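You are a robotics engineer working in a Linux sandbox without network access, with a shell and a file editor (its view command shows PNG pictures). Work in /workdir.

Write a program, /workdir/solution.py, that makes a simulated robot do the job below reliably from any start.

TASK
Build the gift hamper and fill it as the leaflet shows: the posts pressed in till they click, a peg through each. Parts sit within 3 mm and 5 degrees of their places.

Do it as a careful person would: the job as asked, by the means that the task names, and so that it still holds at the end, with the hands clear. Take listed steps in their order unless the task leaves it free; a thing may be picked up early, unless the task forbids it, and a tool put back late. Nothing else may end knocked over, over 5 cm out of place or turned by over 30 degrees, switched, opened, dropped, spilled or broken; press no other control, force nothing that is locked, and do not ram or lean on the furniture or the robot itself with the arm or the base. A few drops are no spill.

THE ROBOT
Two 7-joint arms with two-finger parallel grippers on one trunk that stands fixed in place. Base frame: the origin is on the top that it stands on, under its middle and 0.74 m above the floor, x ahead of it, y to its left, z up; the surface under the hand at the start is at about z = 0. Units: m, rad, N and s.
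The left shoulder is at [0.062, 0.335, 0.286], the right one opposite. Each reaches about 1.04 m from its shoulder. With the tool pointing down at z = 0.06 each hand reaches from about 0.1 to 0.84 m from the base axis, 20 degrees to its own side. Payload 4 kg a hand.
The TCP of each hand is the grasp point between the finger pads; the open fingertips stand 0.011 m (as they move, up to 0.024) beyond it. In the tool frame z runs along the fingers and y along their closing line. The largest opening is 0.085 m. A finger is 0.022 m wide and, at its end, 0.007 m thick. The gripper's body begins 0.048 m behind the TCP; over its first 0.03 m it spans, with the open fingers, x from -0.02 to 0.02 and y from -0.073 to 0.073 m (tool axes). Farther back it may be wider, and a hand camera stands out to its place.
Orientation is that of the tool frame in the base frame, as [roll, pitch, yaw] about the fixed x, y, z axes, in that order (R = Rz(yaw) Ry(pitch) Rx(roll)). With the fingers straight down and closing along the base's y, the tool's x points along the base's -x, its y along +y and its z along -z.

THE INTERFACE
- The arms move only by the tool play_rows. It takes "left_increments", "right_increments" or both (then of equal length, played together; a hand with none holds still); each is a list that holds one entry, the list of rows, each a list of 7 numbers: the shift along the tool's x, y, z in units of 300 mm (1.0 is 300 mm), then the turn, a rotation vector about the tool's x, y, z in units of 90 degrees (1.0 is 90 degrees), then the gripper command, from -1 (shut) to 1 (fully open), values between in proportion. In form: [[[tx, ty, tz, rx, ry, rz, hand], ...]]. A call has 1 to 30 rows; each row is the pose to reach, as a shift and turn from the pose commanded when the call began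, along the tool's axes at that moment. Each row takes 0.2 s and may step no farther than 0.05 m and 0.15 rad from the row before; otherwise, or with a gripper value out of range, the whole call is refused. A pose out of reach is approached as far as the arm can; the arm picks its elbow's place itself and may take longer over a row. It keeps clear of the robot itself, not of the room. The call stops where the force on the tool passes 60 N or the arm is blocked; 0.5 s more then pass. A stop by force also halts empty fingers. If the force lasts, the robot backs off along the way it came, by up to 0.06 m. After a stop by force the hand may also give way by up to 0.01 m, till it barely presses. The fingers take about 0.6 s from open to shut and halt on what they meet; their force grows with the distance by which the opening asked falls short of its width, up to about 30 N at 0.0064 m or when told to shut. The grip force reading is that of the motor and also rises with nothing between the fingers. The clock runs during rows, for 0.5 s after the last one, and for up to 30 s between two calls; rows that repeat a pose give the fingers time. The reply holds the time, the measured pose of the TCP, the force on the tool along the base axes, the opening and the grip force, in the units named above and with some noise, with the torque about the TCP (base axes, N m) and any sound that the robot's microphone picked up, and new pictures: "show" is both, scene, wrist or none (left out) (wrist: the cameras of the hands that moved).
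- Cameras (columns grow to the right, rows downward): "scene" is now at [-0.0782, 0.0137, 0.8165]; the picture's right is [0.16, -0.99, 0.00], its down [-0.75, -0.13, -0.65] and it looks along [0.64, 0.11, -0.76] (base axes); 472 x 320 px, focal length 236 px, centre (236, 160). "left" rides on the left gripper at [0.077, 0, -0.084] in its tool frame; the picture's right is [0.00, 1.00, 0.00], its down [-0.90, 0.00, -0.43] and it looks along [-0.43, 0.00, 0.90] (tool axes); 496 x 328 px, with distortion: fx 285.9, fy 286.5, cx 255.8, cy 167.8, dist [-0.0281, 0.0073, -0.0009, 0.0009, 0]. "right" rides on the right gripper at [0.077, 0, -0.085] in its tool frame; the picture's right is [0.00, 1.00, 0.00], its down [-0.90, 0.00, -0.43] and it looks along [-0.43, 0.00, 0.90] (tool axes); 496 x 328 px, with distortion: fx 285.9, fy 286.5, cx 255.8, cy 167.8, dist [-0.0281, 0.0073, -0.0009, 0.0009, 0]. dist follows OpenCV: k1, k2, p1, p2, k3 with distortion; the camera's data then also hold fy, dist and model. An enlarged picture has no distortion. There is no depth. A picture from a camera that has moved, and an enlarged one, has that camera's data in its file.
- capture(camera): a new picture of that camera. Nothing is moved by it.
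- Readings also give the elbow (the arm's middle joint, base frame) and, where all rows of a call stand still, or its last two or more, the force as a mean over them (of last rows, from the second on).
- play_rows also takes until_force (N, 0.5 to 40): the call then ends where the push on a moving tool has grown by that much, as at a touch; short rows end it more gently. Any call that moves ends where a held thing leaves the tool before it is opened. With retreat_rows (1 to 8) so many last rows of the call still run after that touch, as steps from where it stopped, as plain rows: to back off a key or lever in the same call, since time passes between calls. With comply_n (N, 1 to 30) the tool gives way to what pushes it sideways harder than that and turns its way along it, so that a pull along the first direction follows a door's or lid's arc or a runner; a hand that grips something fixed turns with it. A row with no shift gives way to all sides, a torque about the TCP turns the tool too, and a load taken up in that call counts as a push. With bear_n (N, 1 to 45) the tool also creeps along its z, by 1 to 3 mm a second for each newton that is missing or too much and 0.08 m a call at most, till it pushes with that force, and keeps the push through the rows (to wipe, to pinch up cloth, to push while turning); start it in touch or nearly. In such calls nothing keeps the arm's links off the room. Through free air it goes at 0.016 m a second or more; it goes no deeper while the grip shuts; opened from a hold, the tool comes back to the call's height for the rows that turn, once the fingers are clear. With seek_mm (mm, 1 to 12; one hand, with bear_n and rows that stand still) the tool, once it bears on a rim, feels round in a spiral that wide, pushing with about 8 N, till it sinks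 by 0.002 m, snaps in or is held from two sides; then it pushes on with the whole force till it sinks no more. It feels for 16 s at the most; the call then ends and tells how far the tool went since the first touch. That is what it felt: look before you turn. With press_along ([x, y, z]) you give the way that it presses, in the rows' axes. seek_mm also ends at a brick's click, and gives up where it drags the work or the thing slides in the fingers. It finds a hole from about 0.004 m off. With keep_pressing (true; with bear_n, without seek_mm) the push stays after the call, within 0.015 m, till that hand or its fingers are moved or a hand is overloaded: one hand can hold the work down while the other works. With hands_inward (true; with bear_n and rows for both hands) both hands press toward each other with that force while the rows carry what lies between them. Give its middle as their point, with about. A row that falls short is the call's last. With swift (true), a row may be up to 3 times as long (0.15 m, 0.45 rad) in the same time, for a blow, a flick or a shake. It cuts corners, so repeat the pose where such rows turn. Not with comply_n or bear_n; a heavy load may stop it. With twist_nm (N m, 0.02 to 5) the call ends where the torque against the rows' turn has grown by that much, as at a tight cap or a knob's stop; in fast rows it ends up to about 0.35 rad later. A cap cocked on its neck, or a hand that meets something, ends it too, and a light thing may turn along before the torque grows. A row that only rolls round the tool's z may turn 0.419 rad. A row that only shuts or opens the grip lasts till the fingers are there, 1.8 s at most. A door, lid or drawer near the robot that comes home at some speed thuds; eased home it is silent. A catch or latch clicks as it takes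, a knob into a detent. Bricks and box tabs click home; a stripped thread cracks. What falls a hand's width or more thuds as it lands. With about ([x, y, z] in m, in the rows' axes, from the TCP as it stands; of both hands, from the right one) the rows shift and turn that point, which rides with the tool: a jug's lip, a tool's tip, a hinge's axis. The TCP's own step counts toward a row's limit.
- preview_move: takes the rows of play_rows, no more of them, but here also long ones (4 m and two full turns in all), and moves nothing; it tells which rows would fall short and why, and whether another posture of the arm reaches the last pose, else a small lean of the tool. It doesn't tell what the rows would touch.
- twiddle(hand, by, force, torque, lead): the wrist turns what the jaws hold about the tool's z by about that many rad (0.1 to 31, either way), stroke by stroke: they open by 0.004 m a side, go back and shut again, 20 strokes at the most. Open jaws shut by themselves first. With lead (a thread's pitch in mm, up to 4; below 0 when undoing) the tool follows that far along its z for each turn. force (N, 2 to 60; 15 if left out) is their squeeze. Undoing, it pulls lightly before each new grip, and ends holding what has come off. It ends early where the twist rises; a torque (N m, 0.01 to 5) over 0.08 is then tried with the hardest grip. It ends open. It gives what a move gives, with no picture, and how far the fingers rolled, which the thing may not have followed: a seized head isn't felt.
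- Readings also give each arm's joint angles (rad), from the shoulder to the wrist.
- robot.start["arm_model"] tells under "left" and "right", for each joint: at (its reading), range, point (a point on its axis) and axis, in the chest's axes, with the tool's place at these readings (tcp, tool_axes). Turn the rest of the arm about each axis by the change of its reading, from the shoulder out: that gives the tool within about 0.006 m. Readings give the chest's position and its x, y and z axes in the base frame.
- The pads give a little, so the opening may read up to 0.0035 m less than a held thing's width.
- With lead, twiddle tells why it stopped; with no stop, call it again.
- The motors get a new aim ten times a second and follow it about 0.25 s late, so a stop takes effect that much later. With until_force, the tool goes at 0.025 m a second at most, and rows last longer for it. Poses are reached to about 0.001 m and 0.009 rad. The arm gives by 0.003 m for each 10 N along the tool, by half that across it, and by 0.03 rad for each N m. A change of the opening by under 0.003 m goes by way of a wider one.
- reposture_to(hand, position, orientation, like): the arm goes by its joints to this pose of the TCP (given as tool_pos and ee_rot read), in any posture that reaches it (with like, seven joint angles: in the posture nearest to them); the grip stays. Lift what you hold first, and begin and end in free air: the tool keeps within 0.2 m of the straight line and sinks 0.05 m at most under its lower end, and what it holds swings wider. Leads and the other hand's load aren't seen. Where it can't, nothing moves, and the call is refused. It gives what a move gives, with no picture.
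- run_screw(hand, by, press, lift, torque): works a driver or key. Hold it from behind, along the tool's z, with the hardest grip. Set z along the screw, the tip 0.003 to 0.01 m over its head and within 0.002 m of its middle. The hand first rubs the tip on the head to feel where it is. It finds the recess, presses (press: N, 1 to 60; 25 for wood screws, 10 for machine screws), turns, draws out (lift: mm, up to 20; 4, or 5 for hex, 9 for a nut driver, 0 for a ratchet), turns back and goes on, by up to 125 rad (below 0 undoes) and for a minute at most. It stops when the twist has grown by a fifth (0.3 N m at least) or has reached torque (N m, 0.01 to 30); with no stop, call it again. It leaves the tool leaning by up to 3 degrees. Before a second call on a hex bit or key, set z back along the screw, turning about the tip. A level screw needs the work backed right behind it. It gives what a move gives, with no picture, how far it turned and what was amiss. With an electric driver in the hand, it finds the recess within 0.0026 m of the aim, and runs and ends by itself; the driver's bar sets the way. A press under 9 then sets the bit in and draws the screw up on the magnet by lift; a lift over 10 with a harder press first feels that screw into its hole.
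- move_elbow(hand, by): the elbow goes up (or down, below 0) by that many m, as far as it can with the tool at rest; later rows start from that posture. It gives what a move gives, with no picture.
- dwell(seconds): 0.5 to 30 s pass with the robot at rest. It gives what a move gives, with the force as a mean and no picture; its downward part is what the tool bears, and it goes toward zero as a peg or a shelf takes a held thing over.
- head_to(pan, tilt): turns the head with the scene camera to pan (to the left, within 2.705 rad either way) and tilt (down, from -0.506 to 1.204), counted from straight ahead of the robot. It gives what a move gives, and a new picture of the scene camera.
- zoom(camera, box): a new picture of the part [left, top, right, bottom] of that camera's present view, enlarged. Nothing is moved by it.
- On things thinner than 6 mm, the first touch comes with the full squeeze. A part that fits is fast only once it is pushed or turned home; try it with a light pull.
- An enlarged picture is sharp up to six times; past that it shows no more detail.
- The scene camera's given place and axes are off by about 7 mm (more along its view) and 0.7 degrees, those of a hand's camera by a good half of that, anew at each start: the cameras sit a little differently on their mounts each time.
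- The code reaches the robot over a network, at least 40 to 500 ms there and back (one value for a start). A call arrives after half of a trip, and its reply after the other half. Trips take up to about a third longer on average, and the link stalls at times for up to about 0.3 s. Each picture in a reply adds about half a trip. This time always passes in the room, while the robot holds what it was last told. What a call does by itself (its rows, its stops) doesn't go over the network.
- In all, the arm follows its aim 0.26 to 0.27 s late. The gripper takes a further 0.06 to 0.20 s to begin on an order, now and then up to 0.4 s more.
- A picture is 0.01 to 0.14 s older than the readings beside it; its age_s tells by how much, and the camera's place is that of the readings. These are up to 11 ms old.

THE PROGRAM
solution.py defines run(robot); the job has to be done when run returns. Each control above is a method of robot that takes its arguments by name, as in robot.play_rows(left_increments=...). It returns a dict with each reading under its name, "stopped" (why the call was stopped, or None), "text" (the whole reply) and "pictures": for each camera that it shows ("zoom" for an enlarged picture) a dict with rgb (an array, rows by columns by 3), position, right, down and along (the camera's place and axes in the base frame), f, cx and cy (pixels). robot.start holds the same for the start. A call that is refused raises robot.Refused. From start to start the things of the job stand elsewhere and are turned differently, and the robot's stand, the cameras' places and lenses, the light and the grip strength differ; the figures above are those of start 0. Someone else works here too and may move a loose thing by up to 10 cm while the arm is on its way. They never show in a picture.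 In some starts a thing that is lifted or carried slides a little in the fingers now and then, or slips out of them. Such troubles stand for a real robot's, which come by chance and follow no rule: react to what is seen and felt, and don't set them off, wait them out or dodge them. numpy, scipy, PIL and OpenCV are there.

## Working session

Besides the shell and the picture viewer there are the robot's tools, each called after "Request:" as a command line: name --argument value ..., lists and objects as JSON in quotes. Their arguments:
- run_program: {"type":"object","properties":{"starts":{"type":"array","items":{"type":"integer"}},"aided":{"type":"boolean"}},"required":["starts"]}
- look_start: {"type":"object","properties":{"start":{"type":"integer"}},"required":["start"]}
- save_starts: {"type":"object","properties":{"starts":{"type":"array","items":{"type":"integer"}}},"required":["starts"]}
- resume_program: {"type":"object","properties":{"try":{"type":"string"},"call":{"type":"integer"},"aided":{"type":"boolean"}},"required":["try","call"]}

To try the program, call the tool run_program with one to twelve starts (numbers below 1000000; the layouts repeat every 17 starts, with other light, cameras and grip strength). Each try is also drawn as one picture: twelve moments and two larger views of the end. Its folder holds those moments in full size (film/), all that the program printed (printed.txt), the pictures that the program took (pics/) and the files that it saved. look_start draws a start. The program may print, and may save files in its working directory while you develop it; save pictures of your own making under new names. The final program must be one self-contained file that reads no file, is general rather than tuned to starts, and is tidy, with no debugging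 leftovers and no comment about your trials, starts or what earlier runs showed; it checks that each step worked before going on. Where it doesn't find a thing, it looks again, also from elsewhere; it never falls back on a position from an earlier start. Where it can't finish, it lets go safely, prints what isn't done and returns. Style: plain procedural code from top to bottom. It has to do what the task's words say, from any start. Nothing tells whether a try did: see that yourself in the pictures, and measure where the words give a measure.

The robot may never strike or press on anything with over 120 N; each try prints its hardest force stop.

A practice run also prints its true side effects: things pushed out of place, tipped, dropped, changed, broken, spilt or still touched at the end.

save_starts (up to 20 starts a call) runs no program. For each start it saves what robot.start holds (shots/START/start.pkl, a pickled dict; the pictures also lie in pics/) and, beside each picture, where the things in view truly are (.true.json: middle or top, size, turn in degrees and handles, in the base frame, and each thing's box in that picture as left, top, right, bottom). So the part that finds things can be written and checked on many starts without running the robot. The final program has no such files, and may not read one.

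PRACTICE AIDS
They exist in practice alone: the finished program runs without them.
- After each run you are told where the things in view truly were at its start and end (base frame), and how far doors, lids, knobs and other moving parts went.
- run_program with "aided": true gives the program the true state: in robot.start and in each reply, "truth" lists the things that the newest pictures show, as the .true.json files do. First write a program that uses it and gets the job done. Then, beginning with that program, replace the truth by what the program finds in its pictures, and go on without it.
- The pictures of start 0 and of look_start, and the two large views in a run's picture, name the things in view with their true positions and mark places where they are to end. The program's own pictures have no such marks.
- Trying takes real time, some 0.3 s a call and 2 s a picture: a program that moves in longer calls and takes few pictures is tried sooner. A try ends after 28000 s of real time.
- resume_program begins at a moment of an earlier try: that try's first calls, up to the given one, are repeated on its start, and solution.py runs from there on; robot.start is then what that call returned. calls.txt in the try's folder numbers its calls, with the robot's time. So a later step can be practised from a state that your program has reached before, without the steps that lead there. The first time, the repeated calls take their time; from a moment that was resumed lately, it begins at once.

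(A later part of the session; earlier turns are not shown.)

```bash
cd /workdir; cat src/57_locate*; cat src/90_main*
```

```text
# ---------------------------------------------------------------- finding a part that has fallen, however it lies

RESTS = [pose(turn=np.pi / 2 * np.array(turn)) for turn in  # each side of a part can be down
         ((0, 0, 0), (2, 0, 0), (1, 0, 0), (-1, 0, 0), (0, 1, 0), (0, -1, 0))]


def render(view, bodies):
    """For each pixel the depth of the table or of the nearest body, and the body's number (-1 for the table)."""
    rows, columns = np.indices(view["image"].shape[:2])
    rays = np.dstack([(np.dstack([columns, rows]) - view["middle"]) / view["f"], np.ones(rows.shape)])
    depth, which = eye(view)[2, 3] / np.maximum(-rays @ eye(view)[2, :3], 0.1), np.full(rows.shape, -1)
    for number, (place, boxes) in enumerate(bodies):
        into = inverse(place) @ eye(view)
        for box in boxes:
            places = pixels(view, apply(place, corners(*box)))
            low, high = np.clip([places.min(0), places.max(0) + 2], 0, rows.shape[::-1]).astype(int)
            window = np.s_[low[1]:high[1], low[0]:high[0]]
            ends = (box - into[:3, 3])[:, None, None] / (rays[window] @ into[:3, :3].T + 1e-12)
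            near, far = ends.min(0).max(2), ends.max(0).min(2)
            hit = (0 < near) & (near < far) & (near < depth[window])
            depth[window][hit], which[window][hit] = near[hit], number
    return depth.astype(np.float32), which


def smooth_at(view, depth):
    """Which pixels of a rendered depth picture are on no edge."""
    return np.abs(cv2.Laplacian(1 / depth, -1)) < 0.8 / view["f"]


def edge_distances(view, wanted):
    """For faint, plain and strong edges among the wanted pixels, and for each of eight directions, how far
    it is (px) to the nearest such edge."""
    image = cv2.GaussianBlur(np.log(view["image"] + 60), (0, 0), 0.7)
    right, down = (125 * cv2.Sobel(image, -1, *order) for order in ((1, 0), (0, 1)))
    sine, cosine = (cv2.GaussianBlur(term.sum(2), (0, 0), 1) for term in (-2 * right * down, down ** 2 - right ** 2))
    along = [wanted & (np.cos(np.arctan2(sine, cosine) - angle) > 0.8) for angle in np.arange(8) * np.pi / 4]
    edges = [cv2.Canny(np.int16(right), np.int16(down), low, 1.4 * low, L2gradient=True) > 0 for low in (18, 36, 64)]
    return np.array([[cv2.distanceTransform(np.uint8(~(edge & way)), cv2.DIST_L2, 5) for way in along]
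                     for edge in edges])


def read_clues(kind, view, known):
    """What a picture tells of a missing part: the colours and the edges that no known thing accounts for."""
    colours = SHAPES[kind]["colours"]
    depth, which = render(view, [(place, SHAPES[other]["boxes"]) for other, place in known] + view["blockers"])
    alike = [number for number, (other, _) in enumerate(known)
             if other == "stand" or colours & SHAPES[other]["colours"]]
    mat = cv2.erode(np.uint8(share(view, "mat") > 0.7) | (which >= 0), np.ones((3, 3)))
    table = cv2.fillConvexPoly(np.zeros_like(mat), cv2.convexHull(cv2.findNonZero(mat)), 1)
    telling = cv2.erode(table & ~np.isin(which, alike), np.ones((5, 5)))
    own = sum(share(view, colour) for colour in colours)
    new = cv2.erode(table & smooth_at(view, depth), np.ones((4, 4))) > 0
    return {"view": view, "depth": depth, "colour": own * telling - (1 - own - share(view, "white")),
            "new": new, "distances": edge_distances(view, new)}


def seen_at(clue, turns, shifts, points):
    """For many poses: the points in the camera's axes, their pixels, and whether nothing known hides them."""
    view, into = clue["view"], inverse(eye(clue["view"])).astype(np.float32)
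    seen = points.astype(np.float32) @ (into[:3, :3] @ turns).transpose(0, 2, 1) + apply(into, shifts)[:, None]
    slopes = seen[..., :2] / seen[..., 2:]
    places = np.clip(np.float32(view["f"]) * slopes + np.float32(view["middle"] + 0.5), 0, None).astype(np.int32)
    rows, columns = (np.minimum(places[..., 1 - axis], clue["depth"].shape[axis] - 1) for axis in (0, 1))
    inside = (rows % (clue["depth"].shape[0] - 1) > 0) & (columns % (clue["depth"].shape[1] - 1) > 0)
    return slopes, rows, columns, inside & (seen[..., 2] < clue["depth"][rows, columns] + 0.003)


def colour_merits(kind, clues, turns, shifts, count):
    """For many poses, how far the pictures' colours speak for the part."""
    merits = 0
    for clue in clues:
        _, rows, columns, shown = seen_at(clue, turns, shifts, SHAPES[kind]["inside"][:count])
        merits += (clue["colour"][rows, columns] * shown).mean(1)
    return merits / len(clues)


def edge_merits(kind, clues, turns, shifts, count, blur):
    """For many poses, how well the part's edges fall within the blur (px) of the pictures' new edges."""
    model, merits = SHAPES[kind], 0
    some = np.linspace(0, len(model["points"]) - 1, count).astype(int)
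    points, tangents, outward = (model[key][some].astype(np.float32) for key in ("points", "tangents", "outward"))
    for clue in clues:
        if blur not in clue:
            near = np.exp(-0.5 * (clue["distances"] / blur) ** 2).mean(0)
            clue[blur] = np.array([layer - (cv2.blur(layer, (25, 25)) + 0.1) * clue["new"] for layer in near])
        slopes, rows, columns, shown = seen_at(clue, turns, shifts, points)
        camera = eye(clue["view"]).astype(np.float32)
        shown &= ((((camera[:3, 3] - shifts)[:, None] @ turns) - points) * outward > 0).any(2)
        ways = tangents @ turns.transpose(0, 2, 1) @ camera[:3, :3]
        along = ways[..., :2] - slopes * ways[..., 2:]
        direction = np.rint(np.arctan2(along[..., 1], along[..., 0]) * (8 / np.pi)).astype(np.int32) % 8
        merits += (clue[blur][direction, rows, columns] * shown).mean(1)
    return merits / len(clues)


def height_map(known):
    """The height of the known things over each square millimetre of the table."""
    heights = np.zeros(np.ptp(BENCH / MM, axis=0).astype(int)[::-1], np.float32)
    boxes = [apply(place, corners(*box)) for kind, place in known for box in SHAPES[kind]["boxes"]]
    for box in sorted(boxes, key=lambda box: box[:, 2].max()):
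        cv2.fillConvexPoly(heights, cv2.convexHull(np.int32((box[:, :2] - BENCH[0]) / MM)), box[:, 2].max())
    return heights


def scatter(kind, region, heights, chance, count=20000):
    """Random poses of the part in the region, flat or leaning, on the table or on top of what is there."""
    model = SHAPES[kind]
    odds = 1 / np.ptp(model["corners"], axis=0)[[2, 2, 1, 1, 0, 0]]
    rests = np.array(RESTS)[chance.choice(6, count, p=odds / odds.sum()), :3, :3]
    leans = chance.normal(size=(count, 3)) * (1, 1, 0) * chance.choice((0, 0.15, 0.5), (count, 1))
    spins = np.outer(chance.uniform(0, 2 * np.pi, count), UP)
    turns = np.float32((Rotation.from_rotvec(spins) * Rotation.from_rotvec(leans)).as_matrix() @ rests)
    shifts = np.c_[chance.uniform(*region, (count, 2)), np.zeros(count)] - turns @ middle_of(kind)
    points = np.float32(model["points"][::len(model["points"]) // 80 + 1]) @ turns.transpose(0, 2, 1)
    cells = np.int32((points[..., :2] + np.float32(shifts[:, None, :2] - BENCH[0])) / MM)
    under = heights[cells[..., 1].clip(0, len(heights) - 1), cells[..., 0].clip(0, heights.shape[1] - 1)]
    on_table, on_top = -points[..., 2].min(1), (under - points[..., 2]).max(1)
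    shifts[:, 2] = on_table + (on_top - on_table) * np.minimum(1, chance.uniform(0, 4, count))
    return turns, np.float32(shifts)


def best_of(merits, count, *arrays):
    order = np.argsort(-merits)[:count]
    return [array[order] for array in arrays]


def locate(kind, views, region, known, hints):
    """The pose in the region, or near one of the hints, that the pictures bear out best, and its merit."""
    clues, heights = [read_clues(kind, view, known) for view in views], height_map(known)
    chance, found = np.random.default_rng(), [(hint[None, :3, :3], hint[None, :3, 3]) for hint in 8 * hints]
    for _ in range(25):
        turns, shifts = scatter(kind, region, heights, chance)
        colours = colour_merits(kind, clues, turns, shifts, 10)
        turns, shifts, colours = best_of(colours.clip(None, 0.3) + chance.uniform(0, 0.3, len(turns)), 5000,
                                         turns, shifts, colours)
        found.append(best_of(edge_merits(kind, clues, turns, shifts, 40, 5) + 0.25 * colours, 24, turns, shifts))
    turns, shifts = map(np.concatenate, zip(*found))
    middle, sizes = middle_of(kind), np.ptp(SHAPES[kind]["corners"], axis=0)
    radii = np.sqrt(sizes @ sizes - sizes ** 2) / 2
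    for blur, stride, keep in ((5, 4, 400), (5, 3, 300), (5, 3, 200), (3, 2, 150), (3, 2, 100), (3, 1.5, 80),
                               (2, 1, 60), (2, 1, 40), (1.3, 0.6, 30), (1.3, 0.4, 30), (1.3, 0.3, 30)):
        steps = chance.normal(size=(len(turns), 60, 6)) * stride * MM * np.linspace(0, 1.5, 60)[:, None]
        tried = turns.repeat(60, 0) @ Rotation.from_rotvec(steps[..., 3:].reshape(-1, 3) / radii).as_matrix()
        moves = (shifts + turns @ middle).repeat(60, 0) + steps[..., :3].reshape(-1, 3) - tried @ middle
        tried, moves = np.float32(tried), np.float32(moves)
        merits = edge_merits(kind, clues, tried, moves, 80, blur) + 0.25 * colour_merits(kind, clues, tried, moves, 30)
        best = merits.reshape(-1, 60).argmax(1) + 60 * np.arange(len(turns))
        turns, shifts, merits = best_of(merits[best], keep, tried[best], moves[best], merits[best])
    return pose(shifts[0], Rotation.from_matrix(turns[0]).as_rotvec()), merits[0]


def underside(kind, place):
    return min(lowest(place, SHAPES[kind]["boxes"]), apply(place, SHAPES[kind]["points"])[:, 2].min())


def lies_flat(kind, place):
    return np.abs(place[2, :3]).max() > 0.99999 and underside(kind, place) < 0.006


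def label_shown(place, views):
    """How clearly the views show a bar's label on the top that it has in this pose."""
    points = apply(place, np.mgrid[-10:11:4, -10:11:4, 24:25].reshape(3, -1).T * MM)
    return sum(colours_at(share(view, "white"), pixels(view, points)[None]).mean() - 0.25
               for view in views if unit(eye(view)[:3, 3] - points[0]) @ place[:3, 2] > 0.2)


def settle(kind, place, views):
    """Settles what a part's edges leave open: a jar's spin, a bar's upper side, and whether it lies quite flat."""
    if "jar" in kind:
        place = place @ flat(0, 0, 0, np.arctan2(place[2, 1], place[2, 0]))
    if "bar" in kind:
        place = max(place, place @ turned_over(kind), key=lambda place: label_shown(place, views))
    side = np.abs(place[2, :3]).argmax()
    lean = np.cross(place[:3, side] * np.sign(place[2, side]), UP)
    level_place = about(middle_of(kind, place), lean) @ place
    if norm(lean) < (0.15 if kind == "peg" else 0.08) and underside(kind, level_place) < 0.002:
        return raised(level_place, -underside(kind, level_place))
    return place


# ---------------------------------------------------------------- the job

TRIES = 8


def loose(kind):
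    return [part for part in STATE["parts"] if part["kind"] == kind and not part["built"] and part["pose"] is not None]


def choose(robot, job):
    """A part for the step and the plan to take it by. If that helps, it is first set down elsewhere on the table;
    if it lies so that no hand can set it upright, it goes from hand to hand."""
    kind, goals = job["kind"], goals_of(job)
    sways = (0, 0.04, -0.04, 0.08, -0.08, 0.12, -0.12, 0.16, -0.16) if "divider" in kind else (0,)
    for attempt in range(3):
        parts = [part for part in loose(kind) if not lies_flat(kind, part["pose"])] or loose(kind)
        if not parts:
            raise Setback(f"no {kind} was found")
        plans = [(part, best_plan(kind, part["pose"], goals, scenery(part), sways)) for part in parts]
        part, plan = min(plans, key=lambda option: option[1]["cost"] if option[1] else 99 + option[0]["pose"][0, 3])
        if plan and (plan["cost"] < 2 or "divider" in kind or attempt):
            return part, plan
        picks = all_picks(kind, part["pose"], scenery(part))
        if not picks:
            slide_clear(robot, part)
            break
        spot, pick = best_detour(kind, part["pose"], picks, goals, scenery(part), plan["cost"] - 1 if plan else 20)
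        if pick:
            take(robot, part, pick)
            set_down(robot, pick["hand"], spot)
            continue
        plan = plan or best_exchange(kind, picks, goals, scenery(part))
        if plan is None:
            break
        if plan.get("direct", True):
            return part, plan
        take(robot, part, plan)
        put_aside(robot, plan["hand"])
    lose(part, part["pose"])  # it may not lie as it seemed to
    raise Setback(f"no way was found to bring the {kind} to its place")


def in_place(part, job):
    return miss_of(part, job) < (0.0018 if job["kind"] == "peg" else 0.0022)


def part_way_in(part, job):
    """Whether the part is in its place, or has entered it and needs only to be pushed on."""
    kind, offsets = job["kind"], offsets_of(part, job)
    if "bar" in kind:
        return norm(offsets, 1).max() < 0.009
    return in_place(part, job) or (
        any(word in kind for word in ("divider", "post", "rail", "peg"))
        and norm(np.cross(offsets, job["along"]), 1).max() < 0.004
        and np.abs(offsets @ job["along"]).max() < job["way"] - 0.001)


def fetch_and_seat(robot, job):
    """Brings a part into the step's seat; returns it, and whether it was felt to get all the way."""
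    part, plan = choose(robot, job)
    STATE["attempts"].append(plan)
    views = [overview(robot, plan["hand"], goals_of(job)[0] @ plan["pose"])]
    sight_hamper(views, 0.003)
    take(robot, part, plan)
    return part, seat_part(robot, plan["hand"], job, views)


def do_step(robot, job):
    """Seats the step's part, and checks that it sits in its place."""
    kind, STATE["clicked"] = job["kind"], False
    there = [part for part in loose(kind) if part_way_in(part, job) and not part.pop("stuck", False)]
    part, home = (there[0], in_place(there[0], job)) if there else fetch_and_seat(robot, job)
    for attempt in range(4):
        if not home and ("divider" in kind or kind == "rail"):
            home = press_down(robot, part, job)
        elif attempt and kind == "peg":
            centre_peg(robot, part, job)
        elif attempt and "bar" in kind:
            centre_bar(robot, part, job)
        elif attempt:
            break
        views = sight_seated(robot, part, job)
        if not part_way_in(part, job):
            break
        if kind == "post":
            click_home(robot, part, job)
        # A divider's height is felt better than it is seen.
        home = kind == "post" or in_place(part, job) or home and "divider" in kind and miss_of(part, job) < 0.006
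        if home:
            return add_to_hamper(part, job, views)
    part["stuck"] = kind != "peg" and "bar" not in kind
    raise Setback(f"the {kind} does not sit in its place")


def recover(robot, attempt):
    """Empties the hands and looks the table over again, each time from other places."""
    for hand in HANDS:
        if STATE[hand]["held"]:
            put_aside(robot, hand)
    survey(robot, LOOKOUTS[attempt % 2])


def begin(robot):
    """Finds the parts and takes the plinth as the hamper's base."""
    read_arms(robot.start)
    take_reply(robot.start)
    read_cameras(robot.start)
    STATE["parts"] = [new_part(kind) for kind in ["plinth", "rack"] + [job["kind"] for job in STEPS]]
    first_survey(robot)
    if missing_parts():
        survey(robot, LOOKOUTS[1])
    plinth = STATE["parts"][0]
    if plinth["pose"] is None:
        raise Setback("the plinth was not found")
    if plinth["pose"][:2, 0] @ (-1, 1) < 0:
        plinth["pose"] = plinth["pose"] @ flat(0, 0, 0, np.pi)
    plinth.update(built=True, seat=np.eye(4), play=np.eye(4))
    draw_hamper()


def persist(robot, job):
    """Tries a step till it has worked; tells whether it has."""
    STATE["attempts"] = []
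    for attempt in range(TRIES):
        try:
            if attempt:
                recover(robot, attempt - 1)
            do_step(robot, job)
            return True
        except (Setback, robot.Refused) as setback:
            print(f"Setback with the {job['kind']}: {setback}.")
    return False


def withdraw(robot):
    """Puts down what the hands still hold, and takes them away from the work."""
    for hand in HANDS:
        try:
            if STATE[hand]["held"]:
                put_aside(robot, hand)
            if STATE["working"] == hand:
                travel(robot, hand, PARKED[hand])
        except (Setback, robot.Refused) as setback:
            print(f"The {hand} hand could not withdraw: {setback}.")


def run(robot):
    STATE["working"] = None
    to_do = list(STEPS)
    try:
        begin(robot)
        while to_do and persist(robot, to_do[0]):
            to_do.pop(0)
    except (Setback, robot.Refused) as setback:
        print(f"The work could not begin: {setback}.")
    withdraw(robot)
    print("Not done: " + ", ".join(job["kind"] for job in to_do) + "." if to_do else "The hamper is built and filled.")
```

```bash
cd /workdir; cat src/65_plan*; cat src/68_steps*
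```

```text
# ---------------------------------------------------------------- choosing a grasp

HOVER = 0.06  # the hand comes and goes straight over this height
SPARE = 0.014  # the fingers are this much wider than the part when it goes from hand to hand
LEANS = (0, 0.12, -0.12, 0.25, -0.25, 0.45, -0.45)


def grasps(spots, width, spares, leans=LEANS, yaws=(0, np.pi), strain=4.0, best_lean=0.0):
    """Grasps in a part's frame. A spot is where the fingertips reach to (mm), with what it costs;
    the fingers close across each yaw, lean along it, and come open by each spare width."""
    found = []
    for (x, y, z, cost), yaw, lean, spare in itertools.product(spots, yaws, leans, spares):
        tips = pointing_down(np.array([x, y, z + 11 * abs(np.sin(lean))]) * MM, yaw, lean)
        found.append({"pose": tips @ pose((0, 0, -tip_length(width * MM))), "width": width * MM,
                      "opening": (width + spare) * MM,
                      "cost": cost + strain * abs(lean - best_lean) + 0.5 * (spare < spares[0])})
    return found


def tray_grasps(height):
    return (grasps([(0, y, height - 20, 0) for y in (-59, 59)], 6, (20, 8), LEANS[:5])
            + grasps([(x, 0, height - 20, 1.5) for x in (-77, 77)], 6, (20, 8), LEANS[:5], (np.pi / 2, -np.pi / 2)))


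def post_grasps():
    spots = [(x, 0, 1.2, abs(x - 20) / 40) for x in (-20, 0, 20, 42)]
    leans = (0.8, 0.65, 0.95, 0.5, 1.05, 0.35, 0, -0.35, -0.5)
    face_up = (grasps(spots, 34, (12, 5), leans, (np.pi,), 2.0, 0.8) + grasps(spots, 34, (12, 5), LEANS, (0,), 1.0, 3.0)
               + grasps([(80, 0, 1.2, 2.5)], 22, (12, 5), leans, (np.pi,), 2.0, 0.8))
    return face_up + [{**grasp, "pose": turned_over("post") @ grasp["pose"]} for grasp in face_up]


def pinches(piece, widest=50):
    """Grasps from all sides on a block of a part (mm)."""
    found = []
    for frame in [flat(0, 0, 0, yaw) @ rest for rest in RESTS for yaw in (0, np.pi / 2)]:
        (left, front, bottom), (right, back, top) = np.sort(apply(frame, piece), 0)
        if back - front < widest:
            reach = min(max(0, (right - left) / 2 - 11), 65)
            spots = [((left + right) / 2 + x, (front + back) / 2, max(bottom + 1, top - 17), 1 + abs(x) / 100)
                     for x in np.linspace(-reach, reach, 1 + 2 * min(2, round(reach / 20)))]
            leans = (0, 0.4, -0.4, 0.8, -0.8)
            found += [{**grasp, "pose": inverse(frame) @ grasp["pose"]} for grasp in
                      grasps(spots, back - front, (14, 6), leans, strain=4 if top - bottom < 6 else 0.5)]
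    return found


def wall_pinches(height):
    return sum((pinches(block(160, 6, 5, height, 0, 59 * side), 10) + pinches(block(6, 124, 5, height, 77 * side), 10)
                for side in (-1, 1)), [])


def jar_pinches():
    """Grasps across the jar's body and across its ends, from all round."""
    middles = [(pointing_down((0, 0, 15 * MM), 0, lean), 47.5) for lean in np.arange(16) * np.pi / 8]
    middles += [(pose((0, 0, 21 * MM), (side * np.pi / 2, 0, 0)), 42) for side in (-1, 1)]
    return [{"pose": middle @ pose((0, 0, 8 * MM - tip_length(width * MM))), "width": width * MM,
             "opening": (width + spare) * MM, "cost": 1 + 2 * (width < 45) + 0.5 * (spare < 14)}
            for middle, width in middles for spare in (14, 5)]


BAR_GRASPS = grasps([(0, 0, 15.5, 0), (-15, 0, 15.5, 1), (15, 0, 15.5, 1)], 43, (14, 5), LEANS[:5], strain=8)
JAR_GRASPS = grasps([(0, 0, 32, 0)], 40, (14, 5), LEANS[:5], (np.pi / 2, -np.pi / 2), 8)
GRASPS = {
    "deep tray": tray_grasps(59),
    "shallow tray": tray_grasps(41),
    "long divider": grasps([(x, 0, 15, abs(x) / 20) for x in (0, -20, 20)], 4, (9,)),
    "short divider": grasps([(x, 0, 15, 0) for x in (-17, 17)], 4, (9,)),
    "plain divider": grasps([(x, 0, 11, abs(x) / 20) for x in (0, -20, 20)], 4, (9,)),
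    "dark jar": JAR_GRASPS,
    "pale jar": JAR_GRASPS,
    "red bar": BAR_GRASPS,
    "green bar": BAR_GRASPS,
    "blue bar": BAR_GRASPS,
    "lid": grasps([(0, 0, 14, 0)], 18, (14,), LEANS[:5], np.arange(4) * np.pi / 2),
    "post": post_grasps(),
    "rail": grasps([(x, 0, 2, abs(x) / 30) for x in (0, -20, 20, -45, 45)], 34, (12, 5)),
    "peg": grasps([(x, 0, 1.2, 0) for x in (-20, 20)], 9, (12, 5)),
}
PINCHES = {  # for a part that has fallen, or that is hard to reach
    "deep tray": wall_pinches(59),
    "shallow tray": wall_pinches(41),
    "long divider": pinches(block(153, 4, 0, 30)),
    "short divider": pinches(block(117, 4, 0, 30)),
    "plain divider": pinches(block(117, 4, 0, 25)),
    **dict.fromkeys(("dark jar", "pale jar"), jar_pinches()),
    **dict.fromkeys(("red bar", "green bar", "blue bar"), pinches(block(104, 43, 0, 24))),
    "lid": pinches(block(160, 124, 0, 11.5))
    + grasps([(0, 0, 14, 1)], 18, (14,), (0, 0.4, -0.4, 0.8, -0.8), np.arange(8) * np.pi / 4),
    "post": pinches(block(140, 34, 0, 12, -11)),
    "rail": pinches(block(150, 34, 0, 14)),
    "peg": pinches(block(39, 9, 0, 9), 20),
}


def turns_of(kind):
    """The ways to turn a part that leave it as it was."""
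    spins = 16 if "jar" in kind else 1 if kind == "post" else 2
    rolls = 4 if kind == "peg" else 2 if kind in ("post", "rail", "plain divider") else 1
    return [about(middle_of(kind), (2 * np.pi * roll / rolls, 0, 0)) @ flat(0, 0, 0, 2 * np.pi * spin / spins)
            for roll in range(rolls) for spin in range(spins)]


def from_above(target):
    """Whether the fingers point down well enough, and close level, to set a part down."""
    return target[2, 2] < -0.3 and abs(target[2, 1]) < 0.15


def way_out(target):
    """The direction along the fingers' faces that is the most nearly upward."""
    return unit(UP - target[2, 1] * target[:3, 1])


def effort(hand, target, opening, obstacles):
    """What it costs to bring the tool down to this pose; infinite where that cannot be done."""
    if target[2, 2] > -0.3:
        return np.inf
    boxes, places = tool_boxes(opening), [moved(target, far * way_out(target)) for far in (0, 0.01, 0.03, HOVER)]
    longest = max(stretch(hand, target), stretch(hand, places[-1]))
    if longest > REACH or lowest(target, boxes) < 0.5 * MM:
        return np.inf
    least = min(clearance(place, boxes, obstacles) for place in places)
    if least < 0.2 * MM:
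        return np.inf
    postures = [reachable(hand, place) for place in (target, places[-1])]
    if any(angles is None for angles in postures):
        return np.inf
    return (400 * max(0, 0.003 - least) + 40 * max(0, longest - 0.7) + max(0, abs(postures[0][6]) - 2.2)
            + 2 * abs(target[2, 1]))


def swayed(grasp, sway):
    """The grasp with the hand swung sideways about the lower fingertip."""
    tips = pose((0, np.sign(sway) * grasp["opening"] / 2, tip_length(grasp["width"])))
    return grasp["pose"] @ tips @ pose(turn=(sway, 0, 0)) @ inverse(tips)


def best_pick(hand, kind, place, grasp, others, sways, turns=None):
    """The cheapest way to take a part with this grasp: its cost, the part's turn and the hand's pose on it."""
    best = np.inf, None, None
    for sway, turn in itertools.product(sways, turns or turns_of(kind)):
        aim = swayed(grasp, sway)
        if 15 * abs(sway) < best[0]:
            cost = 15 * abs(sway) + effort(hand, place @ turn @ aim, grasp["opening"], others + [(kind, place)])
            if cost < best[0] and clearance(place @ turn @ aim, finger_boxes(grasp["width"]), others) > 0:
                best = cost, turn, aim
    return best


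def put_cost(hand, goals, grasp, others):
    """The cost of bringing a part, so held, to each of these poses in turn, and of letting go at the last."""
    return max(effort(hand, goal @ grasp["pose"], grasp["width"] + RELEASE, others) for goal in goals)


def wariness(hand, grasp):
    """What it costs more to go about it as in the step's attempts that have failed."""
    return sum(0.2 + 0.6 * (not differ(plan["pose"], grasp["pose"], 0.025, 0.25))
               for plan in STATE["attempts"] if plan["hand"] == hand)


def best_plan(kind, place, goals, others, sways=(0,), turns=None):
    """The cheapest hand and grasp that take a part from its place to the goals, or None."""
    best, limit = None, np.inf
    for grasp, hand in itertools.product(sorted(GRASPS[kind], key=lambda grasp: grasp["cost"]), HANDS):
        cost = grasp["cost"] + wariness(hand, grasp)
        if cost < limit:
            cost += put_cost(hand, goals, grasp, others)
        if cost < limit:
            pick, turn, aim = best_pick(hand, kind, place, grasp, others, sways, turns)
            if cost + pick < limit:
                limit = cost + pick
                best = {**grasp, "hand": hand, "turn": turn, "aim": aim, "cost": limit}
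    return best


def is_bare(kind, place):
    """Whether the last survey showed nothing strange under and round a part at this pose."""
    bare, frame = STATE["bare"]
    bounds = apply(inverse(frame) @ place, SHAPES[kind]["corners"])
    low, high = np.int32([bounds.min(0) - 0.03, bounds.max(0) + 0.03] / np.float64(CELL))
    return bare[low[1]:high[1], low[0]:high[0]].mean() > 0.97


def free_spots(kind, place, others, rest=np.eye(4), margin=0.03):
    """Poses on the bare table, with this side down and with room round them, the nearest first."""
    rest = pose(-middle_of(kind, rest)) @ rest
    yaws = np.arange(4 if kind == "post" or rest[2, 2] < 0.9 else 1 if "jar" in kind else 2) * np.pi / 2
    spots = [flat(x, y, -underside(kind, rest), yaw) @ rest
             for x in (0.5, 0.57, 0.64, 0.71) for y in np.arange(-0.3, 0.6, 0.06) for yaw in yaws]
    spots = [spot for spot in spots if is_bare(kind, spot) and clearance(spot, SHAPES[kind]["boxes"], others) > margin]
    return sorted(spots, key=lambda spot: apart(spot, place)[0] + 2 * abs(spot[0, 3] - 0.57))


def cheapest(options, count):
    return sorted((option for option in options if option["cost"] < np.inf), key=lambda option: option["cost"])[:count]


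def all_picks(kind, place, others):
    """The plans that take the part up at all, the cheapest first."""
    sways = (0, 0.06, -0.06) if "divider" in kind else (0, 0.08, -0.08, 0.16, -0.16, 0.24, -0.24)
    return cheapest([{**grasp, "hand": hand, "turn": turn, "aim": aim, "cost": grasp["cost"] + cost}
                     for grasp in GRASPS[kind] + PINCHES[kind] for hand in HANDS
                     for cost, turn, aim in [best_pick(hand, kind, place, grasp, others, sways)]], None)


def best_detour(kind, place, picks, goals, others, limit):
    """A spot on the table from which the part goes to its goals better, and the pick that brings it there."""
    best = None, None
    picks = [pick for pick in picks if any(from_above(spin @ pick["pose"]) for spin in turns_of(kind))][:16]
    puts = cheapest([{**grasp, "hand": hand, "cost": grasp["cost"] + put_cost(hand, goals, grasp, others)}
                     for grasp in GRASPS[kind] for hand in HANDS], 12)
    for spot in free_spots(kind, place, others) if picks and puts else ():
        if picks[0]["cost"] / 2 + puts[0]["cost"] + 0.2 > limit:
            break
        second = min(put["cost"] + best_pick(put["hand"], kind, spot, put, others, (0,))[0]
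                     if put["cost"] < limit else np.inf for put in puts)
        for pick, spin in itertools.product(picks, turns_of(kind)):
            if pick["cost"] / 2 + second < limit and from_above(spin @ pick["pose"]):
                cost = (pick["cost"] + put_cost(pick["hand"], [spot @ spin], pick, others)) / 2 + second
                if cost < limit:
                    limit, best = cost, (spot @ spin, pick)
    return best


def best_slide(kind, place, others):
    """The shift along a free straight way that brings a part to where a hand can take it, or None."""
    boxes, above, options = SHAPES[kind]["boxes"], raised(place, 0.003), []
    least = min(clearance(above, boxes, others), 0.002) - 0.0015
    for angle in yaw_of(place) + np.arange(24) * np.pi / 12:
        for far in np.arange(1, 17) * 0.01:
            shift = far * np.array([np.cos(angle), np.sin(angle), 0])
            spare, spot = clearance(moved(above, shift), boxes, others), (place[:3, 3] + shift)[:2]
            if spare < least or np.any(spot < BENCH[0] + 0.06) or np.any(spot > BENCH[1] - 0.06):
                break
            options.append({"shift": shift, "cost": 0.05 * far - spare})
    return next((option["shift"] for option in cheapest(options, 36)[::3]
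                 if all_picks(kind, moved(place, option["shift"]), others)), None)


def meeting_place(holds, others):
    """A pose of the part in the air at which both hands, coming from their own sides, have these holds on it."""
    wrists = [apply(holds[hand], (0, 0, -WRIST)) for hand in HANDS]
    middle, across = sum(holds[hand][:3, 3] for hand in HANDS) / 2, unit(wrists[0] - wrists[1])
    ahead = unit(np.cross(across, sum(wrists) / 2 - middle + 0.1 * MM))
    frame = pose(middle, Rotation.from_matrix(np.c_[ahead, across, np.cross(ahead, across)]).as_rotvec())
    best, least = None, np.inf
    for (x, y), roll in itertools.product(((0.58, -0.1), (0.58, 0), (0.65, -0.05)), np.arange(-3, 5) * np.pi / 4):
        for height in (0.16, 0.22, 0.28):
            place = pose((x, y, height), (0, -roll, 0)) @ inverse(frame)
            targets = [(hand, place @ holds[hand] @ pose((0, 0, -back))) for hand in HANDS for back in (0, HOVER)]
            boxes = tool_boxes(0.06)
            if all(lowest(target, boxes) > 0.08 and clearance(target, boxes, others) > 0.04 for _, target in targets):
                postures = [reachable(hand, target) for hand, target in targets]
                if all(angles is not None for angles in postures):
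                    strain = height + np.abs(np.array(postures)[:, 4:] - (0, 1.1, 0)).max(0) @ (0.1, 0.2, 0.05)
                    best, least = (place, strain) if strain < least else (best, least)
                    break
    return best


def best_exchange(kind, picks, goals, others):
    """A plan by which one hand picks the part up and the other takes it over in the air, or None.
    If it can, the second hand holds it so that it can go straight to the goals."""
    options = []
    for hand, grasp in itertools.product(HANDS, GRASPS[kind]):
        put = put_cost(hand, goals, grasp, others)
        for pick, turn in itertools.product([pick for pick in picks if pick["hand"] != hand][:20], turns_of(kind)):
            boxes = tool_boxes(pick["width"] + SPARE), tool_boxes(grasp["width"] + SPARE)
            gaps = (gap(pick["pose"] @ pose((0, 0, -back)), boxes[0],
                        turn @ grasp["pose"] @ pose((0, 0, -ahead)), boxes[1])
                    for back, ahead in ((0, 0), (0.025, 0), (0, 0.025), (0.05, 0), (0, 0.05)))
            least = next(gaps)
            if least > 0.005 and min(gaps) > 0.005:
                options.append({**grasp, "hand": hand, "turn": turn, "aim": grasp["pose"], "pick": pick,
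                                "opening": grasp["width"] + SPARE, "direct": put < np.inf,
                                "cost": pick["cost"] + grasp["cost"] + min(put, 5) + 150 * max(0, 0.02 - least)})
    for plan in cheapest(options, 60):
        pick = plan["pick"]
        place = meeting_place({pick["hand"]: pick["pose"], plan["hand"]: plan["turn"] @ plan["pose"]}, others)
        if place is not None:
            return {**plan, "meeting": place}
    return None


# ---------------------------------------------------------------- the leaflet

RELEASE = 0.004  # the fingers open by this much to let go
RECESS, DEEP_FLOOR, DEEP_RIM, SHALLOW_FLOOR, SHALLOW_RIM, SHOULDER = 11, 20, 70, 74, 106, 156  # heights in the hamper


def step(kind, mate, x, y, z, way, turn=np.eye(4), drop=0.0, along=-UP):
    """A part, what it goes into, its seat in the plinth's frame, how far it slides to get there and
    along what, and how far above the seat it has to be let go."""
    return {"kind": kind, "mate": mate, "seat": flat(x * MM, y * MM, z * MM) @ turn, "way": way * MM,
            "drop": drop * MM, "along": np.array(along, float)}


def nests(job):
    return "tray" in job["kind"] or job["kind"] == "lid"


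def has_room(job):
    return "jar" in job["kind"] or "bar" in job["kind"]


ACROSS = flat(0, 0, 0, np.pi / 2)
UPRIGHT = pose((6 * MM, 0, 93 * MM), (0, -np.pi / 2, 0))
STEPS = [
    step("deep tray", "plinth", 0, 0, RECESS, 5),
    step("long divider", "deep tray", 0, 0, DEEP_FLOOR, 50),
    step("short divider", "deep tray", 0, 0, DEEP_FLOOR, 50, ACROSS),
    step("pale jar", "deep tray", -37.5, 28.5, DEEP_FLOOR, 50),
    step("dark jar", "deep tray", 37.5, 28.5, DEEP_FLOOR, 50),
    step("dark jar", "deep tray", -37.5, -28.5, DEEP_FLOOR, 50),
    step("pale jar", "deep tray", 37.5, -28.5, DEEP_FLOOR, 50),
    step("shallow tray", "deep tray", 0, 0, DEEP_RIM - 5, 5),
    step("plain divider", "shallow tray", -25.3, 0, SHALLOW_FLOOR, 32, ACROSS),
    step("plain divider", "shallow tray", 25.3, 0, SHALLOW_FLOOR, 32, ACROSS),
    step("red bar", "shallow tray", -50.7, 0, SHALLOW_FLOOR, 32, ACROSS, drop=17.5),
    step("green bar", "shallow tray", 0, 0, SHALLOW_FLOOR, 32, ACROSS, drop=11.5),
    step("blue bar", "shallow tray", 50.7, 0, SHALLOW_FLOOR, 32, ACROSS, drop=17.5),
    step("lid", "shallow tray", 0, 0, SHALLOW_RIM - 5, 5),
    step("post", "plinth", -POST_X, 0, 4, 12, UPRIGHT),
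    step("post", "plinth", POST_X, 0, 4, 12, UPRIGHT),
    step("rail", "post", 0, 0, SHOULDER, 34),
    step("peg", "post", -POST_X, 0, SHOULDER + 14.7, 31, along=(1, 0, 0)),
    step("peg", "post", POST_X, 0, SHOULDER + 14.7, 31, along=(-1, 0, 0)),
]
```

```bash
cd /workdir; cat src/80_handle*
```

```text
# ---------------------------------------------------------------- taking and putting down

def line_up(robot, hand, target, points, tolerance, way=UP):
    """Moves to the target till these points of the tool's frame are in their places, seen along the way."""
    for attempt in range(10):
        shift_to(robot, hand, between(tool(hand), target, 0.7 if attempt else 1))
        miss = norm(np.cross(apply(tool(hand), points) - apply(target, points), way), 1).max()
        if miss < tolerance * (1 + attempt / 6):
            break
    if miss > 0.003:
        raise Setback("the hand could not be lined up")


def feel(robot, hand, shift, force, step=0.002):
    """Moves by the shift, gently, till it meets this force; tells whether it did."""
    rows = line(tool(hand), moved(tool(hand), shift), max(step, norm(shift) / 28))
    return bool(play(robot, hand, rows, until_force=force)["stopped"])


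def seek(robot, hand, way, width=2):
    """Feels round on a rim till the held part sinks in."""
    along = (tool(hand)[:3, :3].T @ way).tolist()
    play(robot, hand, [tool(hand)] * 3, bear_n=8, press_along=along, seek_mm=width)


def grip(robot, part, plan):
    """Comes up to the part, measuring it on the way, and shuts the fingers on it."""
    hand, kind = plan["hand"], part["kind"]
    part["pose"] = part["pose"] @ plan["turn"]
    aim = part["pose"] @ plan["aim"]
    out = -aim[:3, 2] if STATE[other_hand(hand)]["held"] else way_out(aim)
    tips = apply(aim, (0, 0, tip_length(plan["width"])))
    depth = min(0.03, ((apply(part["pose"], SHAPES[kind]["corners"]) - tips) @ out).max() + 0.011)
    set_opening(robot, hand, plan["opening"])
    travel(robot, hand, moved(aim, HOVER * out))
    sight(robot, hand, part, 0.004)
    shift_to(robot, hand, moved(part["pose"] @ plan["aim"], depth * out))
    sight(robot, hand, part, 0.0015)
    aim = part["pose"] @ plan["aim"]
    line_up(robot, hand, moved(aim, depth * out), [(0, 0, 0.02), (0.04, 0, 0.02)], 0.0007, out)
    if feel(robot, hand, (aim - tool(hand))[:3, 3] @ out * out, 5, 0.003):
        if (tool(hand) - aim)[:3, 3] @ out > 0.003:
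            give_up_grip(robot, part, plan, out, f"the fingers met something before the {kind}")
        shift_to(robot, hand, moved(tool(hand), 0.0008 * out))
    set_opening(robot, hand, 0.0)
    if not -0.004 < reading(hand, "opening") - plan["width"] < 0.004 or reading(hand, "opening") < 0.002:
        give_up_grip(robot, part, plan, out, f"the fingers did not close on the {kind}")
    in_hand = inverse(plan["pose"])
    in_hand[[0, 2], 3] += (inverse(tool(hand)) @ aim)[[0, 2], 3]
    STATE[hand].update({"held": part, "width": plan["width"],
                        "in hand": in_hand, "settled": in_hand, "planned": in_hand})


def give_up_grip(robot, part, plan, out, reason):
    """Opens the fingers and draws them back; the part may not lie as it seemed to."""
    set_opening(robot, plan["hand"], plan["opening"])
    shift_to(robot, plan["hand"], moved(part["pose"] @ plan["aim"], HOVER * out))
    lose(part, part["pose"])
    raise Setback(reason)


def take(robot, part, plan):
    """Grips the part, lifts it and measures it in the hand."""
    hand = plan["hand"]
    if "meeting" in plan:
        take(robot, part, plan["pick"])
        return hand_over(robot, part, plan)
    grip(robot, part, plan)
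    low, top = raised(tool(hand), 0.02), lifted(hand, tool(hand), tool(hand)[2, 3] + HOVER)
    follow(robot, hand, line(tool(hand), low, 0.007) + line(low, top, 0.015) + [top])
    sight_load(robot, hand)


def hand_over(robot, part, plan):
    """Holds the part out in the air for the other hand, which takes it over by its plan."""
    giver = plan["pick"]["hand"]
    travel(robot, giver, holding_at(giver, plan["meeting"]))
    sight_load(robot, giver)
    part["pose"] = load_pose(giver)
    grip(robot, part, plan)
    STATE[giver]["held"], STATE["working"] = None, giver
    set_opening(robot, giver, STATE[giver]["width"] + SPARE)
    shift_to(robot, giver, tool(giver) @ pose((0, 0, -HOVER)))
    sight_load(robot, plan["hand"])


def let_go(robot, hand):
    """Opens the fingers a little and draws the hand up and away."""
    part = STATE[hand]["held"]
    part["pose"], STATE[hand]["held"] = load_pose(hand), None
    set_opening(robot, hand, STATE[hand]["width"] + RELEASE)
    low, top = raised(tool(hand), 0.02), lifted(hand, tool(hand), tool(hand)[2, 3] + HOVER)
    follow(robot, hand, line(tool(hand), low, 0.01) + line(low, top, 0.02))


def set_down(robot, hand, spot):
    """Puts the held part down on the table."""
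    part = STATE[hand]["held"]
    travel(robot, hand, raised(holding_at(hand, spot), 0.04))
    try:
        sight_load(robot, hand)
        height = 0.011
    except Setback:
        height = 0.04
    shift_to(robot, hand, raised(holding_at(hand, spot), height))
    feel(robot, hand, -(height + 0.004) * UP, 3, 0.0015)
    let_go(robot, hand)
    part["pose"] = moved(spot, (part["pose"] - spot)[:3, 3] * (1, 1, 0))


def carrying_cost(hand, goals):
    """The cost of bringing the held part to these poses, as it now lies in the fingers."""
    return put_cost(hand, goals, {"pose": inverse(STATE[hand]["in hand"]), "width": STATE[hand]["width"]}, scenery())


def put_aside(robot, hand):
    """Sets the held part down on a free spot, or where it came from: upright, if the hand's hold allows that."""
    part, others = STATE[hand]["held"], scenery()
    kind, grasp = part["kind"], inverse(STATE[hand]["in hand"])
    for rest, (margin, limit) in itertools.product(RESTS, ((0.03, 1.5), (0.008, 5))):
        turns = [turn for turn in turns_of(kind) if from_above(rest @ turn @ grasp)]
        spots = free_spots(kind, load_pose(hand), others, rest, margin) if turns else []
        if underside(kind, part["pose"]) < 0.001 and part["pose"][2, :3] @ rest[2, :3] > 0.999:
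            spots.append(part["pose"])
        for spot, turn in itertools.product(spots, turns):
            if carrying_cost(hand, [raised(spot @ turn, 0.002)]) < limit:
                return set_down(robot, hand, spot @ turn)
    raise Setback(f"there is no room to put the {kind} down")


# ---------------------------------------------------------------- seating

GROOVE_PLAY, BEVEL = 0.0005, 0.0019  # of a divider: how far it can shift in its grooves, and how high its bevel is
WALLS = np.array([77, 59, 0]) * MM  # the middles of a tray's walls, from its own


def stand_off(job):
    """The shift that keeps a post well off the trays while it comes down beside them."""
    return (job["kind"] == "post") * 0.25 * (seat_of(job) - hamper())[:3, 3] * (1, 1, 0)


def goals_of(job):
    """The poses through which the part is led at the end, in the base frame."""
    seat, way = raised(seat_of(job), job["drop"]), hamper()[:3, :3] @ job["along"]
    if job["kind"] == "peg":
        return [moved(seat, -way * part * job["way"]) for part in (1, 0.5, 0)]
    return [moved(seat, stand_off(job) + 0.02 * UP)] * (job["kind"] == "post") + [seat]


def aim_at_seat(robot, hand, job, views):
    """Brings the held part just before its seat, or a divider over the rim beside it; returns the seat's pose."""
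    kind, way = job["kind"], hamper()[:3, :3] @ job["along"]
    margin = 0.008 * seat_of(job)[:3, 1] + 0.009 * UP if "divider" in kind else -0.0015 * way
    before = pose(margin - way * job["way"])
    for move, aside in ((travel, 0.035 * UP + stand_off(job)), (shift_to, 0.003 * UP + stand_off(job) / 6)):
        slid = differ(STATE[hand]["in hand"], STATE[hand]["planned"], 0.004, 0.06)
        if slid and carrying_cost(hand, [raised(goal, 0.001) for goal in goals_of(job)]) == np.inf:
            raise Setback(f"the {kind} has slid too far in the fingers")
        move(robot, hand, moved(holding_at(hand, before @ seat_of(job)), aside))
        views = views + [sight_load(robot, hand)]
    sight_hamper(views, 0.001)
    seat = sight_seat(views, job)
    tolerance = 0.0007 if any(word in kind for word in ("jar", "bar", "peg", "divider")) else 0.0004
    line_up(robot, hand, holding_at(hand, before @ seat), load_corners(hand), tolerance, way)
    return seat


def way_left(hand, job, seat):
    """How far the held part still is from where it is to be let go."""
    return (seat - load_pose(hand))[:3, 3] @ hamper()[:3, :3] @ job["along"] - job["drop"]


def enter(robot, hand, job, seat, may_seek):
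    """Pushes the held part a little way past the rim; tells whether it went in."""
    way, rim = hamper()[:3, :3] @ job["along"], job["way"] - job["drop"]
    feel(robot, hand, way * (way_left(hand, job, seat) - rim + 0.0035), 3, 0.001)
    early = way_left(hand, job, seat) - rim
    if early > -0.0015 and may_seek:
        seek(robot, hand, way)
    if way_left(hand, job, seat) - rim < min(early, 0) - 0.0015 or early < -0.0015:
        return True
    if 0.001 < early < 0.012:  # met so soon, the part has slid down in the fingers
        STATE[hand]["settled"] = inverse(tool(hand)) @ moved(load_pose(hand), early * way)
    return False


def square_up(robot, hand, job, seat):
    """Presses a divider on a wall that runs beside its grooves, which levels it in the fingers and tells its height."""
    rim, across = raised(seat, job["way"]), job["seat"][:3, 1]
    walls = [rim @ pose((0, across @ (side * WALLS - job["seat"][:3, 3]), 0.001)) for side in (-1, 1)]
    wall = min(walls, key=lambda wall: carrying_cost(hand, [wall]) + apart(wall, rim)[0])
    travel(robot, hand, holding_at(hand, raised(wall, 0.012)))
    line_up(robot, hand, holding_at(hand, raised(wall, 0.012)), load_corners(hand), 0.0009)
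    if not feel(robot, hand, -0.024 * UP, 7, 0.0007):
        raise Setback("the divider did not meet the rim")
    on_rim = flat(*load_pose(hand)[:2, 3], rim[2, 3], yaw_of(load_pose(hand)))
    STATE[hand]["in hand"] = STATE[hand]["settled"] = inverse(tool(hand)) @ on_rim
    for place in (on_rim, rim):
        shift_to(robot, hand, holding_at(hand, raised(place, 0.007)))


def thread(robot, hand, job, seat):
    """Tries a divider on its grooves, too lightly to swing it in the fingers, till both its ends go in freely.
    Its lower edges are bevelled, so the depth at which it is stopped tells how far it is from the grooves."""
    square_up(robot, hand, job, seat)
    reach, rim = SHAPES[job["kind"]]["corners"][:, 0].max(), raised(seat, job["way"])
    guesses = np.random.default_rng(0).normal(size=(8000, 4)) * (0.0008, 0.0008, 0.0003, 0.004)  # x, y, z, yaw
    weights = np.ones(len(guesses))
    for _ in range(14):
        x, y, _, yaw = np.average(guesses, 0, weights)
        line_up(robot, hand, holding_at(hand, rim @ flat(x, y, 0.001, yaw)), load_corners(hand), 0.0005)
        stopped = feel(robot, hand, ((rim - load_pose(hand))[2, 3] - 0.005) * UP, 1.5, 0.0003)
        at = inverse(rim) @ load_pose(hand)
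        if at[2, 3] < -0.0028:
            return True
        along, across, depth, turn = (guesses - (*at[:3, 3], yaw_of(at))).T
        overlap = np.maximum(np.abs(along), np.abs(across) + np.abs(turn) * reach) - GROOVE_PLAY
        misfit = (depth - np.maximum(0, BEVEL - overlap)) / 0.0003
        weights *= 0.03 + stopped * (overlap > 0) * np.exp(-0.5 * misfit ** 2)
    return False


def push_home(robot, hand, job, seat):
    """Pushes the held part on till it is in its seat or is stopped."""
    kind, way = job["kind"], hamper()[:3, :3] @ job["along"]
    beyond = 0 if job["drop"] or kind == "peg" else 0.0015
    for attempt in range(4 if kind in ("peg", "rail", "post") else 1):
        if attempt % 2:
            seek(robot, hand, way)
        feel(robot, hand, way * (way_left(hand, job, seat) + beyond), 3.5 if "divider" in kind else 6)
        if way_left(hand, job, seat) < (0.004 if kind == "post" else 0.0015):
            break


def ease_in(robot, hand):
    """Slides a tray or the lid toward its lower side, while it hangs on one rim and has swung in the fingers."""
    for _ in range(3):
        sight_load(robot, hand)
        slope = load_pose(hand)[:3, 2] * (1, 1, 0)
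        if norm(slope) < 0.012:
            break
        feel(robot, hand, 0.0015 * unit(slope), 4, 0.0005)
        feel(robot, hand, -0.004 * UP, 6, 0.001)


def centre_load(robot, hand, job, seat):
    """Lines a jar or a bar up once more where it is to be let go, since the arm strays on its way down."""
    place = best_place(job, seat)
    place = raised(place, (load_pose(hand) - place)[2, 3] + 0.0004)
    line_up(robot, hand, holding_at(hand, place), load_corners(hand), 0.0005)


def seat_part(robot, hand, job, views):
    """Brings the held part into its seat and lets go; tells whether it was felt to get all the way."""
    kind, way = job["kind"], hamper()[:3, :3] @ job["along"]
    for attempt in range(5):
        seat = aim_at_seat(robot, hand, job, views)
        start, may_seek = tool(hand), attempt > 1 or kind == "post"
        if thread(robot, hand, job, seat) if "divider" in kind else enter(robot, hand, job, seat, may_seek):
            push_home(robot, hand, job, seat)
            if nests(job):
                ease_in(robot, hand)
            # Drawn back, a divider that has caught in its grooves would lift the tray.
            if way_left(hand, job, seat) < min(0.01, 0.45 * job["way"]) or "divider" in kind:
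                break
        if attempt > 3 and nests(job):
            break  # a tray or the lid is safe on the rim, and can be taken from there afresh
        back = 0.008 if kind == "peg" else 0.02
        shift_to(robot, hand, moved(tool(hand), way * ((start - tool(hand))[:3, 3] @ way - back)))
    else:
        raise Setback(f"the {kind} did not go in")
    if kind == "post" and not STATE["clicked"]:
        feel(robot, hand, way * 0.01, 28, 0.001)
    home = way_left(hand, job, seat) < 0.0015
    if home and has_room(job):
        centre_load(robot, hand, job, seat)
    let_go(robot, hand)
    return home


def press_on(robot, point, yaws, force, travel_most, drag=np.zeros(3)):
    """Presses down on a point with the shut fingertips, by so far at most, and drags it if asked to;
    returns the height that they got to."""
    options = [(max(effort(hand, moved(target, shift + 0.008 * UP), 0.0, scenery()) for shift in (0, drag / 2, drag))
                + 3 * lean, hand, target) for hand in HANDS for yaw in yaws for lean in (0, 0.15, 0.3)
               for target in [pointing_down(point, yaw, lean) @ pose((0, 0, -tip_length(0.0)))]]
    cost, hand, target = min(options, key=lambda option: option[0])
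    if cost == np.inf:
        raise Setback("no hand can press there")
    set_opening(robot, hand, 0.0)
    travel(robot, hand, raised(target, 0.03))
    line_up(robot, hand, raised(target, 0.008), [(0, 0, 0.02)], 0.0008)
    touched = feel(robot, hand, -0.008 * UP - travel_most * UP, 2.5 if drag.any() else force, 0.001)
    reached = point[2] + (tool(hand) - target)[2, 3]
    if touched and drag.any():
        rows = line(tool(hand), moved(tool(hand), drag), max(0.001, norm(drag) / 23))
        play(robot, hand, [tool(hand)] * 3 + rows + rows[-1:], bear_n=force, press_along=(-tool(hand)[2, :3]).tolist())
    shift_to(robot, hand, raised(tool(hand), point[2] + 0.03 - reached))
    return reached


def slide_clear(robot, part):
    """Slides a part that no hand can take to where one can, with the fingertips on its top."""
    kind, place = part["kind"], part["pose"]
    shift = best_slide(kind, place, scenery(part))
    if shift is not None:
        top = np.r_[middle_of(kind, place)[:2], apply(place, SHAPES[kind]["corners"])[:, 2].max()]
        press_on(robot, top, yaw_of(place) + np.arange(8) * np.pi / 4, 6, top[2] - underside(kind, place), shift)
        part["pose"] = moved(place, shift)


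def press_down(robot, part, job):
    """Presses a divider or the rail down, toward the end that is higher; tells whether it was felt to be home."""
    seat, slope = seat_of(job), part["pose"][2, 0]
    point = SHAPES[part["kind"]]["corners"].max(0) * UP + (np.clip(slope * 0.8, -0.035, 0.035), 0, 0)
    above = max(0, (apply(part["pose"], point) - apply(seat, point))[2])
    part["pose"] = raised(seat, above)
    reached = press_on(robot, apply(part["pose"], point), yaw_of(seat) + np.array([0, np.pi]), 10, above + 0.002)
    above = max(0, reached - apply(seat, point)[2])
    part["pose"] = raised(seat, above)
    return above < 0.0015


def centre_bar(robot, part, job):
    """Slides a bar to the middle of its compartment, with the fingertips on its top."""
    seat = best_place(job, seat_of(job))
    top, drag = apply(seat, SHAPES[part["kind"]]["face"] * UP), (seat - part["pose"])[:3, 3] * (1, 1, 0)
    part["pose"] = moved(seat, -drag)
    press_on(robot, top - drag, yaw_of(seat) + np.array([0, np.pi]), 7, 0.005, drag)


def centre_peg(robot, part, job):
    """Grips a peg that is in its hole once more, and slides it to the middle."""
    seat, way = seat_of(job), hamper()[:3, 0]
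    plan = best_plan("peg", part["pose"], [part["pose"], seat], scenery(part), turns=[np.eye(4)])
    if plan is None:
        raise Setback("the peg cannot be gripped again")
    grip(robot, part, plan)
    feel(robot, plan["hand"], way * ((seat - load_pose(plan["hand"]))[:3, 3] @ way), 15, 0.001)
    let_go(robot, plan["hand"])


def click_home(robot, part, job):
    """Presses on the post's top, unless it has clicked already."""
    if not STATE["clicked"]:
        reached = press_on(robot, apply(part["pose"], POST_TOP), yaw_of(hamper()) + np.arange(4) * np.pi / 2, 35, 0.016)
        if not STATE["clicked"] and reached > apply(seat_of(job), POST_TOP)[2] + 0.001:
            raise Setback("the post did not click home")
```

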